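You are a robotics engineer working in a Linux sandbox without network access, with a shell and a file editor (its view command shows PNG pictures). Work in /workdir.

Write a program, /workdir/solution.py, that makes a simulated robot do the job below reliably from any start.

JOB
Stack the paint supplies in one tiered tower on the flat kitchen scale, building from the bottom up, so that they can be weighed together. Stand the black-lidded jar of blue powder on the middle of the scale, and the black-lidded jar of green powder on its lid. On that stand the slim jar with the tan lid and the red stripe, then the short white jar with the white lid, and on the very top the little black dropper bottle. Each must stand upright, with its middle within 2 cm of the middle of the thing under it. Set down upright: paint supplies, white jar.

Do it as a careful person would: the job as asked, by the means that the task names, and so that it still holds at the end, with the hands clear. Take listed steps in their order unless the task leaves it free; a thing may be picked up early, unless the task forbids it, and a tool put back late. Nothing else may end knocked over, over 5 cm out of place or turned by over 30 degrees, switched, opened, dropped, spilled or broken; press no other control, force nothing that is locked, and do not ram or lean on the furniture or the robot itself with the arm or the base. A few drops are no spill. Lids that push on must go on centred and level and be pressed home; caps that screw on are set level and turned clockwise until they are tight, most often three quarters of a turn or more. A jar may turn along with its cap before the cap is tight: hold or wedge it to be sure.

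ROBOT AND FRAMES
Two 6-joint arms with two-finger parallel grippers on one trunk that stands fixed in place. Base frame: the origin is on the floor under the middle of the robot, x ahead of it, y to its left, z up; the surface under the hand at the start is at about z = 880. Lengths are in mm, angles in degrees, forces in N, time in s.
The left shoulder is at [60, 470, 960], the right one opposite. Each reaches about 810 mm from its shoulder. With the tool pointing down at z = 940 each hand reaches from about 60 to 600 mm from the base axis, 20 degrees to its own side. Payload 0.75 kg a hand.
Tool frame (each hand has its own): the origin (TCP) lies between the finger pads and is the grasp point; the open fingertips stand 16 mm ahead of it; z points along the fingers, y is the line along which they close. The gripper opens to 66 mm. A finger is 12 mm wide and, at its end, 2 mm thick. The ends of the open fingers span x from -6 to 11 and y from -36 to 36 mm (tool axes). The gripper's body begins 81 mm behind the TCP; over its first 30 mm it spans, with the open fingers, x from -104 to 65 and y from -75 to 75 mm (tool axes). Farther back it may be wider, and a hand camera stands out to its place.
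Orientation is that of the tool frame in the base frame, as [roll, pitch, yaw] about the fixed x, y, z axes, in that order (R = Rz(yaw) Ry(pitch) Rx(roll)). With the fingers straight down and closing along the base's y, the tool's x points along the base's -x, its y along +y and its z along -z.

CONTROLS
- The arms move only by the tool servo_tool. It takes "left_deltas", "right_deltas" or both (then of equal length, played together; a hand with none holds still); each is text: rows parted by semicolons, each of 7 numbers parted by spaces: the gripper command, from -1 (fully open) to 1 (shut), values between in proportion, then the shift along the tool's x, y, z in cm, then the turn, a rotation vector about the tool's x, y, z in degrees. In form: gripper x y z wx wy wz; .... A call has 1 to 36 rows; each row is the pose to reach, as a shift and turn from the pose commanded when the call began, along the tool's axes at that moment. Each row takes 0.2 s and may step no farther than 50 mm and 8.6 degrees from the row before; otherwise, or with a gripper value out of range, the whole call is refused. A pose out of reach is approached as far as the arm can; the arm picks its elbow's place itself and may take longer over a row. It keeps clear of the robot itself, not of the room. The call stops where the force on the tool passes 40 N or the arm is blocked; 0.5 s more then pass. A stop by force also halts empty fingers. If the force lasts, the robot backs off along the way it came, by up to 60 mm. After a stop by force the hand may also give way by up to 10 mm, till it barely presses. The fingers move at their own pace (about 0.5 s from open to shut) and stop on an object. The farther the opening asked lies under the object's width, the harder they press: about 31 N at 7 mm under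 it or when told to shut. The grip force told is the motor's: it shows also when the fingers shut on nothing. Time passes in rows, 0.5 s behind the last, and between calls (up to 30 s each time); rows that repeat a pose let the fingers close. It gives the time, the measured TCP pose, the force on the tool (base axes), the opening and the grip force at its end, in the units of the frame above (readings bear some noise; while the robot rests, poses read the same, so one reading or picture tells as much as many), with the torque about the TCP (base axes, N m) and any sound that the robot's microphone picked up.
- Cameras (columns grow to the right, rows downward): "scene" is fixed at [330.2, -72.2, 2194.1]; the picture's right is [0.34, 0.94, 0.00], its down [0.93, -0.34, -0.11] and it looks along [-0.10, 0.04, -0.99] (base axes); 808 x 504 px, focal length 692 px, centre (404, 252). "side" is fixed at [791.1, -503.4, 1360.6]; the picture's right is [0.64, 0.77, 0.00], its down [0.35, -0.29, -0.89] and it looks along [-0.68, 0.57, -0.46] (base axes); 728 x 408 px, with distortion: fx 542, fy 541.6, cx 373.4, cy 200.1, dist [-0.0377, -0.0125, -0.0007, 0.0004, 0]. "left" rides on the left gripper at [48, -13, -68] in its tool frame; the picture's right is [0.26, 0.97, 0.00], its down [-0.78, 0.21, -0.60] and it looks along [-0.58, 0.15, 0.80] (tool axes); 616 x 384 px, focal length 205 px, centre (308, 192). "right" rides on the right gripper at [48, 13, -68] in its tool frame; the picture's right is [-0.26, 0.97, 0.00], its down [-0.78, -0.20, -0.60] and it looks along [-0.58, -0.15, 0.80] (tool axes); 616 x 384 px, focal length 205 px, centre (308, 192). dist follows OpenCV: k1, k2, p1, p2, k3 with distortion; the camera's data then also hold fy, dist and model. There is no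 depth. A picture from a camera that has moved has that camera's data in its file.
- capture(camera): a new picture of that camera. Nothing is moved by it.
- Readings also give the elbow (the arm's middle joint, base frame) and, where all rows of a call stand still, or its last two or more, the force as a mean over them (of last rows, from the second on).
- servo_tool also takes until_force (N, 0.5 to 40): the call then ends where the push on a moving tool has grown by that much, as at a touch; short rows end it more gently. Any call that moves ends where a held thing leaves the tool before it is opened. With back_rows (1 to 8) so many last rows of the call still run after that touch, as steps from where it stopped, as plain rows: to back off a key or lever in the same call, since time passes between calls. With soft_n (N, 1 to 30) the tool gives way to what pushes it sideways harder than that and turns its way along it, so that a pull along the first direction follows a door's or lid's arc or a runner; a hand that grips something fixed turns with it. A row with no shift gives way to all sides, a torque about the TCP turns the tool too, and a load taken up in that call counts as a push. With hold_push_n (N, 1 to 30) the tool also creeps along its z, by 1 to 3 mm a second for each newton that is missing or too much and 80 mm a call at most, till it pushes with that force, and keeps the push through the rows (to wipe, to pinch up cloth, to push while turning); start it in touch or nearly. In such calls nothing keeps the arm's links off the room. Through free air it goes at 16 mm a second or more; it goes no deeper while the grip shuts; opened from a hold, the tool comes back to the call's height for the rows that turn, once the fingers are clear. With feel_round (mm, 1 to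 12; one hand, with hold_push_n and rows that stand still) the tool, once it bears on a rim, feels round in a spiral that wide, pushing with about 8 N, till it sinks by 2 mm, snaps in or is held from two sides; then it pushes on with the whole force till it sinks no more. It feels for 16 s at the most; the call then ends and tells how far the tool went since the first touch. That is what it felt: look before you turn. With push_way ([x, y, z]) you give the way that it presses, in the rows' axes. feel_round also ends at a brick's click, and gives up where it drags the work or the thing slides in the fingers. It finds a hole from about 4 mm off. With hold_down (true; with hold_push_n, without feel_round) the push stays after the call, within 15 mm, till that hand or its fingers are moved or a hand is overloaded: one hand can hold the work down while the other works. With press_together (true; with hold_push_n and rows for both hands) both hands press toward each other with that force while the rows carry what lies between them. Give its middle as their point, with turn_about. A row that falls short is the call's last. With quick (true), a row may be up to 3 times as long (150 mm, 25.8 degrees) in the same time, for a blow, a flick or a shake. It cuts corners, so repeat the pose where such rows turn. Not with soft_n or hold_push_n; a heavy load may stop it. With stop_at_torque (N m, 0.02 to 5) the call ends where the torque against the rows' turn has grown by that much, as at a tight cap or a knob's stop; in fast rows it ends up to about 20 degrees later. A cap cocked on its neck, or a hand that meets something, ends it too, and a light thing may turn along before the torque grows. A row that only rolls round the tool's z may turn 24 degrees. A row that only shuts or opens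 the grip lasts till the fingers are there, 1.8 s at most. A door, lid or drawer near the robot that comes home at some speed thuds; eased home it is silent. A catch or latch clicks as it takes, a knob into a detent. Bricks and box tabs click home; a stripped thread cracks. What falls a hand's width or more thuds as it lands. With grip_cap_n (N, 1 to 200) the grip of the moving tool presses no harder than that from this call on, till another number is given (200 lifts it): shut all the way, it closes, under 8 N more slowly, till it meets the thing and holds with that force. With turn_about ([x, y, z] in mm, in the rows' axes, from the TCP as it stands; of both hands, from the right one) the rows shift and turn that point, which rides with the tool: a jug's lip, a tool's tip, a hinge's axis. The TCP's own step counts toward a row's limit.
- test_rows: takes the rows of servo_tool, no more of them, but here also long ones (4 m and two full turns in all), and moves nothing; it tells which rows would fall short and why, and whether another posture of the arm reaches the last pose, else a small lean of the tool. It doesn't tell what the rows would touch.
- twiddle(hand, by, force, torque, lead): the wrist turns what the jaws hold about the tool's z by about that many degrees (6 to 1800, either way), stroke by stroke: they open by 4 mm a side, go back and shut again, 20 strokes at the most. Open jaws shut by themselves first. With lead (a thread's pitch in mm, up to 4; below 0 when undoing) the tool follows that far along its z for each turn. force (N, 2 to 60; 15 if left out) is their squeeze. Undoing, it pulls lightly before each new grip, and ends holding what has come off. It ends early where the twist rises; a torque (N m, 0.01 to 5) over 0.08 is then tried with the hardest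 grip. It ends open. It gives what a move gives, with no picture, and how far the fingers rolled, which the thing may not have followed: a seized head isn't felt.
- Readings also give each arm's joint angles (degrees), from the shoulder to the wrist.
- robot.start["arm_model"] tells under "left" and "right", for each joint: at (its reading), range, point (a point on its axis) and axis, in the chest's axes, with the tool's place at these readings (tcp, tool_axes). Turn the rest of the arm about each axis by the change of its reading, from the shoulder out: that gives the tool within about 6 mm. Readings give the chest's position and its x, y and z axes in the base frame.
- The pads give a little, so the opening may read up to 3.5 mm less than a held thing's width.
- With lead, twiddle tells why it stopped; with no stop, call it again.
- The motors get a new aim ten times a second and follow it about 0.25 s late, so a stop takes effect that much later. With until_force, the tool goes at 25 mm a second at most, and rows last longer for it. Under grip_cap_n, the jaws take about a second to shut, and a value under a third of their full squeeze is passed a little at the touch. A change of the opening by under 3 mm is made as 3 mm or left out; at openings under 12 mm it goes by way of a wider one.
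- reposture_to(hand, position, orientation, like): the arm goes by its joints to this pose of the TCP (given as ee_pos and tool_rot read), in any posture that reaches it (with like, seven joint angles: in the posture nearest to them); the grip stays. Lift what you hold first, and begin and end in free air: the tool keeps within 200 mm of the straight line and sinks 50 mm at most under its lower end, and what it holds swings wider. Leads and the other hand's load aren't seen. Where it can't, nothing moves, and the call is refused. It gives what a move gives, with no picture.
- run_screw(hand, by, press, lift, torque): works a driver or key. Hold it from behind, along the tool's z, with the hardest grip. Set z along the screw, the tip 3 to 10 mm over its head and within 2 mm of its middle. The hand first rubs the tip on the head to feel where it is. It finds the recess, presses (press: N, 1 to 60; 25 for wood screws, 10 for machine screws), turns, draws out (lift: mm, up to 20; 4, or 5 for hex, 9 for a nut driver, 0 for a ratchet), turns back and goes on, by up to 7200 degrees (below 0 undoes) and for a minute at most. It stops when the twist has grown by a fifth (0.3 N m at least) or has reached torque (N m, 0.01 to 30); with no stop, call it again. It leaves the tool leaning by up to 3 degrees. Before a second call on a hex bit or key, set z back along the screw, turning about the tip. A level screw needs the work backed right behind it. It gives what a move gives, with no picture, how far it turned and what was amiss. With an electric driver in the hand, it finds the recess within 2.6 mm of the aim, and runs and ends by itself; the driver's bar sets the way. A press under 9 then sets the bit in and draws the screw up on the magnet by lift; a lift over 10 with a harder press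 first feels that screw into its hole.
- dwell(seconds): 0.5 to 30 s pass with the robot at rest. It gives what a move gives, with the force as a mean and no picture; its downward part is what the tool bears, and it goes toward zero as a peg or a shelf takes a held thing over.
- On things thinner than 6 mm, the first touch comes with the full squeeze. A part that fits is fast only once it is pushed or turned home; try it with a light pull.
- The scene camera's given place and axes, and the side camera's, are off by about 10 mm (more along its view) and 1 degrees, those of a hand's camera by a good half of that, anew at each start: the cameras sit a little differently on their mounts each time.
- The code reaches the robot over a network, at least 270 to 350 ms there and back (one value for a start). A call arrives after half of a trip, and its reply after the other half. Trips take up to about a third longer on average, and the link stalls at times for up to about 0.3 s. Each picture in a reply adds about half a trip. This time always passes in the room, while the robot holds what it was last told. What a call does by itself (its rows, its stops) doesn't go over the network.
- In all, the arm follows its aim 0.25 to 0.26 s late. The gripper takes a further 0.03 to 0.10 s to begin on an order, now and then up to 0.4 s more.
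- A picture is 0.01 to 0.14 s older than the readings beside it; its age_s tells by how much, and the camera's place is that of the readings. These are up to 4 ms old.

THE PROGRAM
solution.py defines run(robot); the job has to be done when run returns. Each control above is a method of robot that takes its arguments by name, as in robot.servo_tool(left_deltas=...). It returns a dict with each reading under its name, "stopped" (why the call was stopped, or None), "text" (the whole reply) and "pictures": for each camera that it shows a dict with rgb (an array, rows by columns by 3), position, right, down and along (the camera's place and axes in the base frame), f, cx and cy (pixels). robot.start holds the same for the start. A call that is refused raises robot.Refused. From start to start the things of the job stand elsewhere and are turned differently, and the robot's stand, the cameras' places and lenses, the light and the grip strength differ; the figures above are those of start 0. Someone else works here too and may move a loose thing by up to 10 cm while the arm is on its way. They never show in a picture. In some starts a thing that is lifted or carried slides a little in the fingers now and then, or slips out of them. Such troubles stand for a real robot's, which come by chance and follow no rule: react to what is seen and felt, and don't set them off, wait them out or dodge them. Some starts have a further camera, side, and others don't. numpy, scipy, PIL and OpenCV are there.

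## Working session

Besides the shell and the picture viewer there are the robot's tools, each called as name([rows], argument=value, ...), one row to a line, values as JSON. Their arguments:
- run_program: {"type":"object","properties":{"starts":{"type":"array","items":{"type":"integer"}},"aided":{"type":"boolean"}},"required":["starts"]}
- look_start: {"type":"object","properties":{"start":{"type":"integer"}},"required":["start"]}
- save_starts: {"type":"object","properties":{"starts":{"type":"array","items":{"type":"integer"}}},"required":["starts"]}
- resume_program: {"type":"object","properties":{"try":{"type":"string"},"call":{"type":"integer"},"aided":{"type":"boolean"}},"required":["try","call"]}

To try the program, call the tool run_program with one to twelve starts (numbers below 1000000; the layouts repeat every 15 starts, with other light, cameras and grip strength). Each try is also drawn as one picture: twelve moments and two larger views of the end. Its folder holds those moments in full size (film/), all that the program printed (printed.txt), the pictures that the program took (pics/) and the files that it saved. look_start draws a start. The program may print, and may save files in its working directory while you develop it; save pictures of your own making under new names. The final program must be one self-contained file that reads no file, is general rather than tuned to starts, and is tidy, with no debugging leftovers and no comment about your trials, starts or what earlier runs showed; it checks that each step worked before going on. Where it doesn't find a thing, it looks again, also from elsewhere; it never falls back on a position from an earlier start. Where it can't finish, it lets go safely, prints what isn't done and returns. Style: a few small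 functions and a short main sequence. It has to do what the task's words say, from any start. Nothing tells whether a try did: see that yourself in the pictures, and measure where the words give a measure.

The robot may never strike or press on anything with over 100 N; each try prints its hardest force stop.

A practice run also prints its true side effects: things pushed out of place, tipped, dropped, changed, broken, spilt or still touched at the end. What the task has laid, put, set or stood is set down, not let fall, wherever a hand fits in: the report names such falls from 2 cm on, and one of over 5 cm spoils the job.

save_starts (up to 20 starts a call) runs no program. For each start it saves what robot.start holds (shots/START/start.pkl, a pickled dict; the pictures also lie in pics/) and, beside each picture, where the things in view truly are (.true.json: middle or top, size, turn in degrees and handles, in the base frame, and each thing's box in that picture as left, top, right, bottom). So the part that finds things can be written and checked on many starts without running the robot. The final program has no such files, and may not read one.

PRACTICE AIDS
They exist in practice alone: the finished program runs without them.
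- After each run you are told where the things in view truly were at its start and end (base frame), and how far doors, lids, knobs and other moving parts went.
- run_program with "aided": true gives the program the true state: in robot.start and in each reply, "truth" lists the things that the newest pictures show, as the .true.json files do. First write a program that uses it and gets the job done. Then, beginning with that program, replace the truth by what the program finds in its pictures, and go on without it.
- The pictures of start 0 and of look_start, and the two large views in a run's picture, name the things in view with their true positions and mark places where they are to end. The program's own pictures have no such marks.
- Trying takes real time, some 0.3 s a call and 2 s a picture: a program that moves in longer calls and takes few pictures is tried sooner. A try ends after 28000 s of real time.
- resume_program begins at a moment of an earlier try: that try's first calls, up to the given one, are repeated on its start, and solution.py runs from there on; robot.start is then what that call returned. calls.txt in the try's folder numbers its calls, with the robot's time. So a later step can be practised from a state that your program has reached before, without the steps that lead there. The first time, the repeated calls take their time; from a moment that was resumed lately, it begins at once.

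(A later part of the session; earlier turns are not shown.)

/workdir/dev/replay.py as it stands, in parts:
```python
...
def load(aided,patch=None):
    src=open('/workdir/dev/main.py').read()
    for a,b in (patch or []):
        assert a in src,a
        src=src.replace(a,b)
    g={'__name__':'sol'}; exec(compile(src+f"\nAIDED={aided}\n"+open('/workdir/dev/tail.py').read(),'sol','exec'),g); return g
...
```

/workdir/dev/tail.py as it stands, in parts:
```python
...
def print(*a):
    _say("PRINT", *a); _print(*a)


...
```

View /workdir/dev/m1.png

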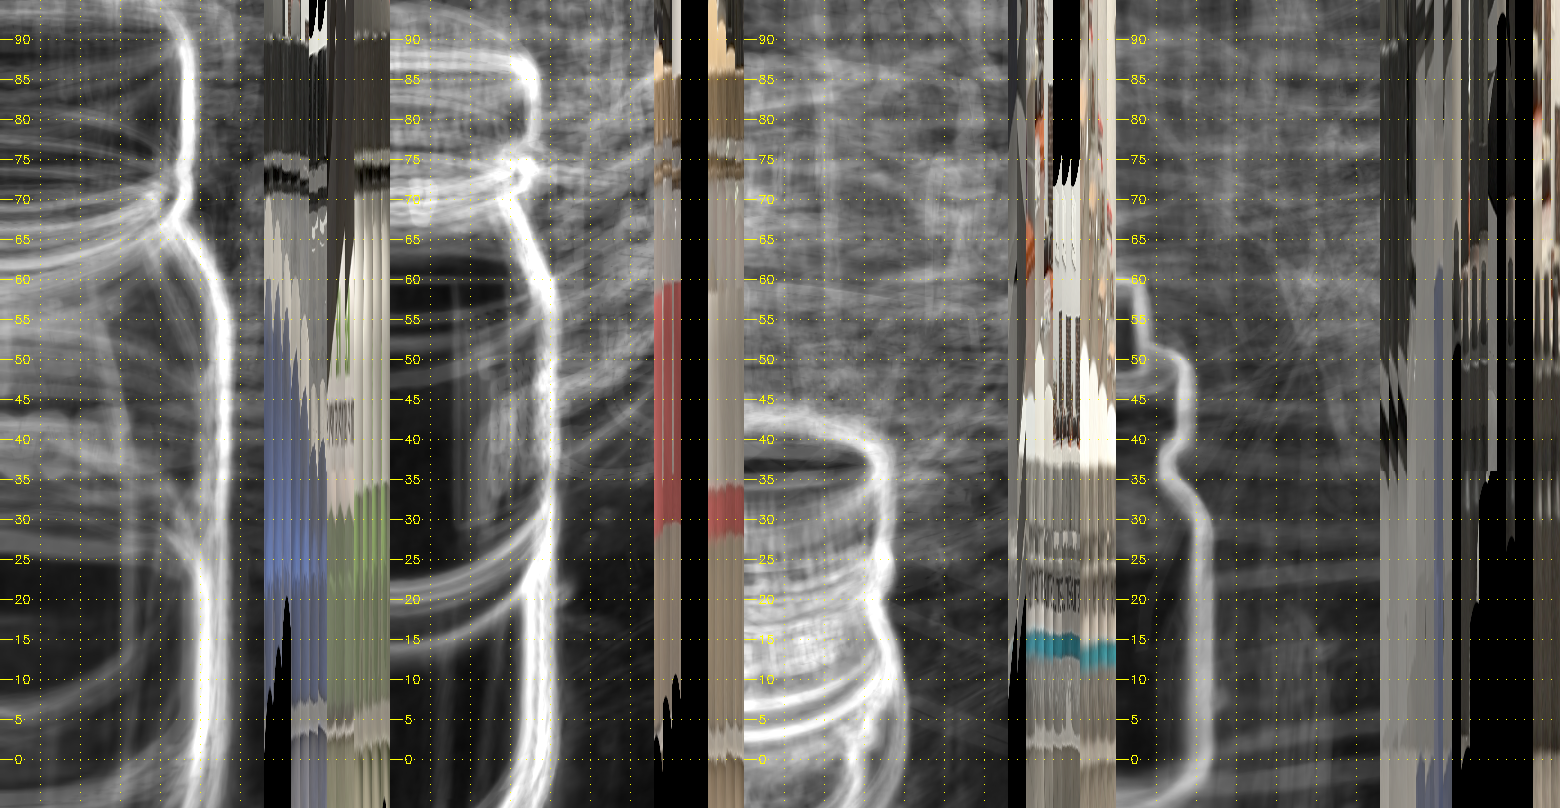

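```bash
cd /workdir; grep -v "sight" runs/007_start0/trace.txt | sed -n '/PLAN white/,/Traceback/p' | cut -c1-150 | grep -v hold; python - <<'E'
import pickle
log=pickle.load(open('/workdir/runs/007_start0/log.pkl','rb'))
print(log[-3][2]['text'][:420])
E
```

```text
[124] PLAN white jar left height 26 tilt 40 turn 10 spot [ 348.   -25.2 1162.1]
[127]   glide [ 23.3  -0.4 -47.8] left [-3.4  3.1 -5.9] [0.4 0.9 0.3] q [-40.3  17.3  51.3] F [1.3, -2.1, 7.2]
[128]   glide [-3.4  3.1 -5.9] left [-0.7 -0.1 -0.2] [ 0.3 -0.   0.3] q [-39.4  17.1  50.3] F [-0.8, -2.2, 4.8]
[130]   glide [ 13.5   0.3 -34.5] left [ 0.4 -0.5  1.3] [ 0.1 -0.  -0.1] q [-55.3  13.6  66.6] F [-2.7, 1.9, 4.6]
[132]   glide [  8.9  -0.6 -21. ] left [3.6 1.1 4. ] [-0.1 -0.7 -0.1] q [-65.5  12.2  77. ] F [-10.2, 9.4, 3.0]
[133]   glide [3.6 1.1 4. ] left [ 0.3 -0.5  1.5] [-0.2 -0.3  0.3] q [-65.3  11.8  76.1] F [-9.7, 8.5, 1.9]
[134]   glide [ 0.3 -0.5  1.5] left [-1.6 -0.5 -0.7] [ 0.6  0.4 -0.3] q [-68.6  11.6  80.3] F [-6.5, 6.9, 4.2]
[135]   glide [-1.6 -0.5 -0.7] left [-0.5 -0.2  0.5] [-0.1 -0.   0.2] q [-66.1  11.8  77.1] F [-3.2, 5.1, 0.7]
[137]   glide [  7.2  -0.  -17.7] left [ 1.4  1.  -0.2] [-0.4 -0.1  0.1] q [-76.8  11.4  87.8] F [-10.4, 8.0, 5.9]
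[138]   glide [ 1.4  1.  -0.2] left [-0.2  0.6  0.5] [-0.  0.  0.] q [-77.6  11.   88.7] F [-10.0, 7.9, 6.4]
[139]   grip 1 31.5
[140]   glide [ 0.  0. 30.] left [ 2.6 -1.1 21.5] [-0.6 -2.2 -0.2] q [-56.5  12.3  67.3] F [0.6, 1.1, -8.5]
[142]   glide [-51.1  -0.6 120.1] left [-2.4 -3.8 -4.1] [-0.2  0.6 -1.2] q [-28.9  26.3  39.5] F [5.6, -3.2, -6.0]
[146]   glide [  87.2 -107.3    8.7] left [ 4.3  1.  -7.5] [-0.4  0.8 -0.5] q [ 1.6 56.9 -0.2] F [-8.2, 15.3, -11.0]
[147]   glide [ 4.3  1.  -7.5] left [-1.4  2.5 -0.2] [0.1 0.1 0.1] q [ 2.7 57.2 -0.9] F [-11.6, 18.7, -15.8]
[149]   glide [ -1.2   2.9 -16.3] left [-5.1 -0.6  6.6] [-0.3 -0.6  0.4] q [ 3.1 54.7 -1.7] F [6.7, -13.0, 12.6]
[150]   glide [-5.1 -0.6  6.6] left [-4.4 -1.4  8.2] [-0.1 -0.8 -0.1] q [ 2.7 54.9 -1. ] F [12.2, -17.7, 11.3]
[151]   glide [-4.4 -1.4  8.2] left [ 0.7 -0.6  1.1] [ 0.  -0.  -0.2] q [ 2.8 54.4 -0.8] F [13.6, -21.3, 13.8]
[153] stopped stopped in row 3 (left hand): the force on the tool changed by as much
[153]   glide [  1.1  -0.4 -13.1] left [ 0.6 -0.4 -9. ] [-0.  -0.6 -0.3] q [ 2.8 54.1 -0.8] F [-8.5, 13.1, -13.8]
[155] stopped stopped in row 3 (left hand): the force on the tool changed by as much
[155]   glide [ 1.1  0.1 -9.4] left [-0.3 -0.4 -8.2] [ 0.  -0.2 -0.3] q [ 2.8 53.6 -0.8] F [0.2, 0.0, -1.3]
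[157] stopped stopped in row 3 (left hand): the force on the tool changed by as much
[157]   glide [ 0.4 -0.2 -8.5] left [-0.8 -0.6 -7. ] [-0.  -0.1 -0.3] q [ 2.7 53.2 -0.8] F [2.7, -5.4, 4.8]
[159]   grip -1 66.0
[160]   glide [-81.6   0.   25.1] left [-4.2 -1.8  4.1] [-0.1 -0.3 -0.3] q [ 2.8 52.6 -1. ] F [9.3, -13.6, 8.3]
[165] PLAN dropper bottle left height 26 tilt 35 turn 0 spot [ 348.1  -27.  1199.3]
[168]   glide [ 21.2   0.8 -53.8] left [-0.   3.7  0.3] [ 0.  -0.1  0.6] q [ 2.2  0.9 -0.1] F [1.5, -0.2, 7.0]
[170]   glide [ 14.7   3.2 -33.8] left [-1.2  0.7 -0.7] [0.2 0.1 0.8] q [-3.7 -7.8  5.4] F [1.2, -0.5, 7.0]
[172]   glide [  8.5   1.  -22.9] left [-0.1 -1.1  0.3] [ 0.3  0.1 -0.5] q [  4.4 -13.5  -1.6] F [2.0, 1.2, 7.8]
[174]   glide [  7.7  -0.9 -18.4] left [3.8 1.6 4.7] [ 0.2 -0.7  0.2] q [  3.1 -17.3  -0.8] F [-9.2, 5.8, 4.7]
[175]   glide [3.8 1.6 4.7] left [0.5 0.9 1.9] [-0.1 -0.3  0.3] q [  3.2 -17.1  -1.2] F [-8.4, 5.9, -1.8]
[176]   glide [0.5 0.9 1.9] left [-0.4 -0.1  1.1] [ 0.  -0.1 -0.1] q [  4.  -17.3  -1.6] F [-8.0, 4.4, 1.4]
[177]   grip 1 18.9
[178]   glide [ 0.  0. 30.] left [ 1.  -0.9 11.6] [-0.4 -1.5 -0.1] q [  7.  -10.7  -4.7] F [-0.8, -0.2, -11.8]
[180]   glide [-51.7  -1.6 110.8] left [-34.5  -3.   58.7] [-0.1  0.3 -0.5] q [ 20.4  -0.9 -18.3] F [8.7, -9.5, -5.5]
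[182] REFUSED reposture_to it found no way there; nothing moved
[182] Traceback (most recent call last):
t: 226.3
left_ee_pos: [392.4, 248.7, 978.4]
left_tool_rot: [-177.1, 55.4, 150.1]
left_wrist_force: [8.7, -9.5, -5.5]
left_moment: [-0.18, -0.34, 0.18]
left_opening: 18.9
left_grasp_force: 31.2
left_joint angles: [33.8, -13.0, 0.0, 138.4, 20.4, -0.9, -18.3]
left_elbow: [51.9, 475.1, 1266.1]
left hand out of reach, approached as far as the arm can: row 6 (row 6: the arm can't take that pose from this posture; short by 
```

```bash
cd /workdir; python - <<'E'
import pickle
log=pickle.load(open('/workdir/runs/007_start0/log.pkl','rb'))
print(log[-3][2]['text'][290:900]); print('----'); print(log[-3][2]['stopped']); print(log[36][2]['stopped'])
E
tail -4 runs/007_start0/calls.txt | cut -c1-200
cat > solution.py <<'E'
import numpy as np
def run(robot):
    r=robot.start
    P=[388.03,99.71,1260.29]; O=[179.85,53.92,131.89]
    for name,kw in (('same',dict(position=P,orientation=O,like=[33.8,-13,0,138.4,0,-0.9,0])),('like+',dict(position=P,orientation=O,like=[48,0,0,60,0,55,0])),('nolike',dict(position=P,orientation=O)),('up',dict(position=[355,262,1040],orientation=[180,55,145],like=[35,-30,0,130,0,15,0])),('again',dict(position=P,orientation=O,like=[48,0,0,60,0,55,0]))):
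        try: r=robot.reposture_to(hand='left',**kw); print(name,'ok',r['left_joint angles'])
        except robot.Refused as e: print(name,e)
E
```

```text
left hand out of reach, approached as far as the arm can: row 6 (row 6: the arm can't take that pose from this posture; short by 5.0 mm and 0.0 degrees)
right_ee_pos: [176.8, -339.9, 1107.6]
right_tool_rot: [179.8, 35.5, -132.1]
right_wrist_force: [0.5, -0.3, 0.2]
right_moment: [-0.01, -0.06, 0.02]
right_opening: 66.0
right_grasp_force: 0.0
right_joint angles: [47.9, -58.2, 0.0, 128.4, 0.2, 74.3, -0.1]
right_elbow: [-89.8, -635.9, 1168.9]
left joints allow a turn about the tool's z of: [190.0, -260.0]
chest position: [0.0, 0.2, 960.2]
chest axes: [[1.0, 0.0, 0.0], [0.0, 1.0, 0.0], [0.0, 0.0, 1.0]]
----
None
stopped in row 4 (left hand): the force on the tool changed by as much as was asked; the commanded pose now lies on the row's line, as far along as the tool got
177 223.7 s servo_tool
178 224.1 s capture
179 226.3 s servo_tool
180 226.7 s capture
```

resume_program(try="007_start0", call=180)

```text
start 0: the program ran to its end; ended at 232 s after 5 calls; force stops 0; side effects: dropper is still touched; picture: runs/008_start0/film.png
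truly, at the start (base frame, mm): powder paint jar middle [292.0, 265.0, 923.0], turned 95.0 degrees; kitchen scale middle [343.0, -24.0, 889.0], turned -105.0 degrees; powder paint jar middle [397.0, -263.0, 923.0], turned -108.0 degrees; lid middle [292.0, 265.0, 962.0], turned 95.0 degrees; pigment jar middle [271.0, -280.0, 921.0], turned 112.0 degrees; lid middle [397.0, -263.0, 962.0], turned -108.0 degrees; glitter jar middle [460.0, 120.0, 897.0], turned -90.0 degrees; lid middle [271.0, -280.0, 962.0], turned 112.0 degrees; scent dropper middle [400.0, 230.0, 902.0], turned -90.0 degrees; lid middle [460.0, 120.0, 913.0], turned -90.0 degrees; kitchen scale tare button middle [246.0, -55.0, 899.0], slid to -0.0 (shut 0.0, open 2.0); dropper cap middle [400.0, 230.0, 928.0], turned -90.0 degrees; gas valve knob middle [610.0, -282.0, 1076.0], turned to 90.0 degrees (shut 0.0, open 180.0); igniter button middle [612.0, -319.0, 1096.0], slid to -0.0 (shut 0.0, open 5.0); gas torch middle [619.0, -312.0, 1109.0], turned -75.0 degrees; jig middle [582.0, -114.0, 889.0], turned -76.0 degrees
truly, at the end (base frame, mm): powder paint jar middle [342.0, -24.0, 941.0], turned 76.0 degrees; kitchen scale middle [343.0, -24.0, 889.0], turned -105.0 degrees; powder paint jar middle [342.0, -27.0, 1030.0], turned -93.0 degrees; lid middle [342.0, -24.0, 980.0], turned 76.0 degrees; pigment jar middle [342.0, -26.0, 1118.0], turned 128.0 degrees; lid middle [342.0, -27.0, 1069.0], turned -93.0 degrees; glitter jar middle [342.0, -30.0, 1180.0], turned -120.0 degrees; lid middle [342.0, -26.0, 1159.0], turned 128.0 degrees; scent dropper middle [387.0, 99.0, 1248.0], turned -102.0 degrees; lid middle [342.0, -30.0, 1196.0], turned -120.0 degrees; dropper cap middle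 [387.0, 98.0, 1274.0], turned -102.0 degrees; kitchen scale tare button middle [246.0, -55.0, 899.0], slid to -0.0 (shut 0.0, open 2.0); locking forceps middle [544.0, -8.0, 886.0], turned -76.0 degrees; forceps ring handle middle [556.0, 13.0, 885.0], turned to 0.0 degrees (shut 0.0, open 24.0); bead string middle [535.0, 285.0, 896.0], turned -89.0 degrees; bead string middle [536.0, 294.0, 896.0], turned -89.0 degrees
truly, parts that move: kitchen scale tare button slides from 0 (shut) to 2 (open) mm: -0 at the start, -0 to -0 on the way, -0 at the end; gas valve knob turns from 0 (shut) to 180 (open) degrees: 90 at the start, 90 to 90 on the way, 90 at the end; igniter button slides from 0 (shut) to 5 (open) mm: -0 at the start, -0 to -0 on the way, -0 at the end; forceps ring handle turns from 0 (shut) to 24 (open) degrees: 0 at the start, 0 to 0 on the way, 0 at the end; powder box latch turns from 0 (shut) to 115 (open) degrees: 115 at the start, 115 to 115 on the way, 115 at the end
same it found no way there; nothing moved
like+ it found no way there; nothing moved
nolike it found no way there; nothing moved
up ok [35.1, -26.1, 0.0, 137.7, 0.2, 15.7, 0.0]
again ok [48.7, -0.4, 0.0, 68.4, -0.9, 59.0, 0.8]
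```

```bash
cd /workdir
grep -n "hold\|sight left white\|sight right slim\|sight left dropper" /tmp/trace.txt | awk '{print $1,$2,$3,$4}' | sed -n '28,75p' | tr '\n' ';' | cut -c1-1200; python dev/show.py runs/007_start0 91:1 99:0 128:2 135:0 140:0 150:0 172:0 180:0
```

```text
128:[82] sight left white;129:[82] sight left dropper;133:[83] sight right slim;136:[85] sight right slim;139:[87] sight right slim;142:[89] sight right slim;145:[92] sight right slim;149:[96] hold slim ja;151:[98] hold slim ja;152:[100] hold slim ja;156:[102] hold slim ja;162:[108] hold slim ja;165:[110] hold slim ja;168:[112] hold slim ja;171:[114] hold slim ja;174:[116] hold slim ja;178:[119] sight right slim;185:[122] sight left white;186:[122] sight left dropper;190:[123] sight right slim;193:[125] sight left white;195:[128] sight left white;197:[130] sight left white;199:[135] sight left white;203:[140] hold white j;205:[142] hold white j;206:[144] hold white j;209:[147] hold white j;215:[151] hold white j;218:[153] hold white j;221:[155] hold white j;224:[157] hold white j;228:[160] sight left white;233:[163] sight left white;234:[163] sight left dropper;238:[164] sight right slim;245:[168] sight left dropper;247:[170] sight left dropper;249:[172] sight left dropper;253:[178] hold dropper open=18.9;255:[180] hold dropper open=18.9;Traceback (most recent call last):
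  File "/workdir/dev/show.py", line 4, in <module>
    i=int(a.split(':')[0]); cam=log[i][1]['camera']; rgb=log[i][2]['pictures'][cam]['rgb']; O=out.get(i,[])
                                ~~~~~~~~~^^^^^^^^^^
KeyError: 'camera'
```

View /workdir/dev/m1.png

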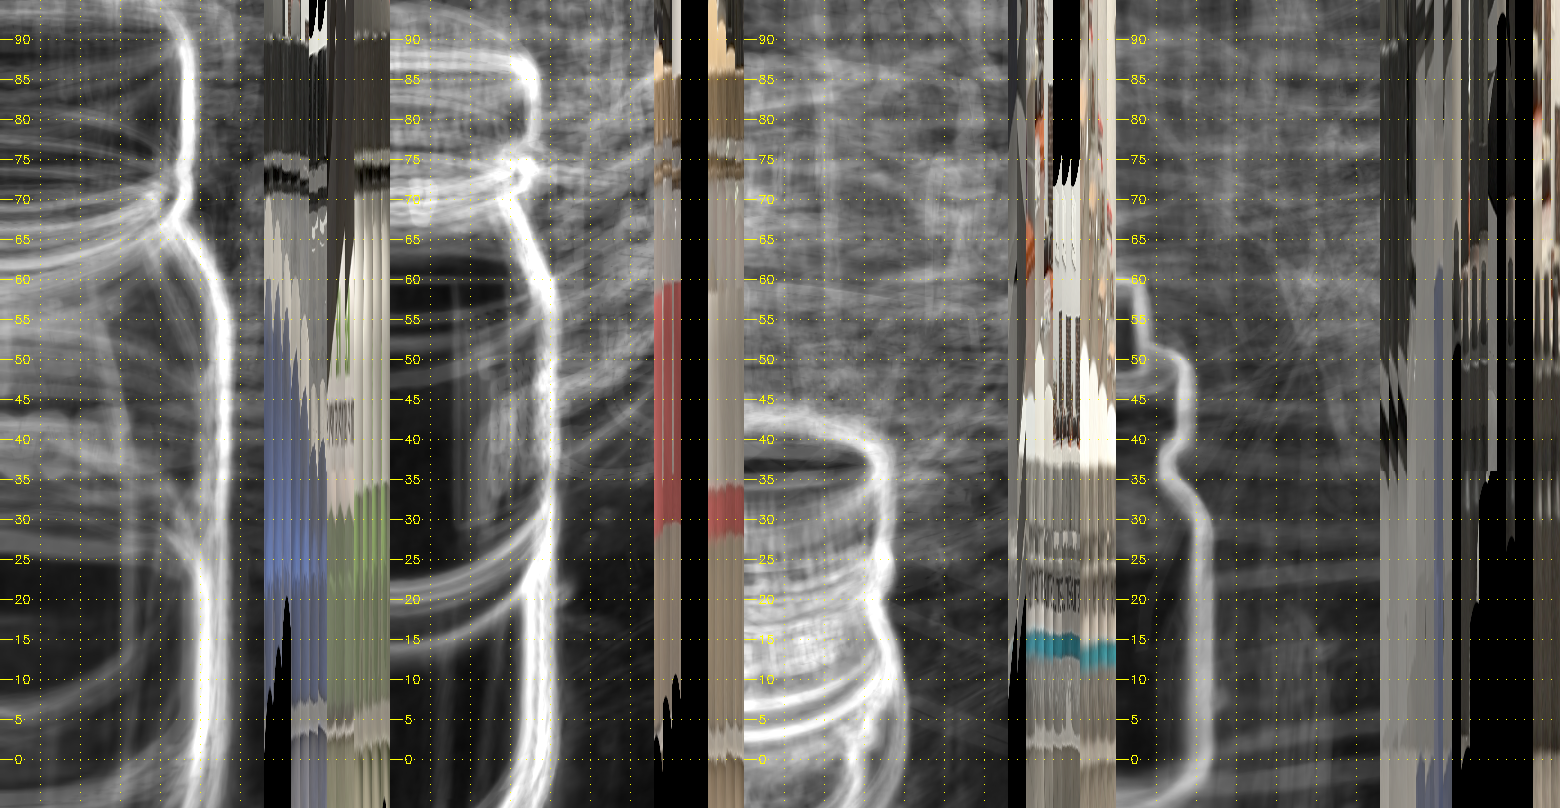

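```bash
cd /workdir; python dev/show.py runs/007_start0 92:0 100:0 128:0 135:0 140:0 151:0 172:0 180:0
```

```text
(no output)
```

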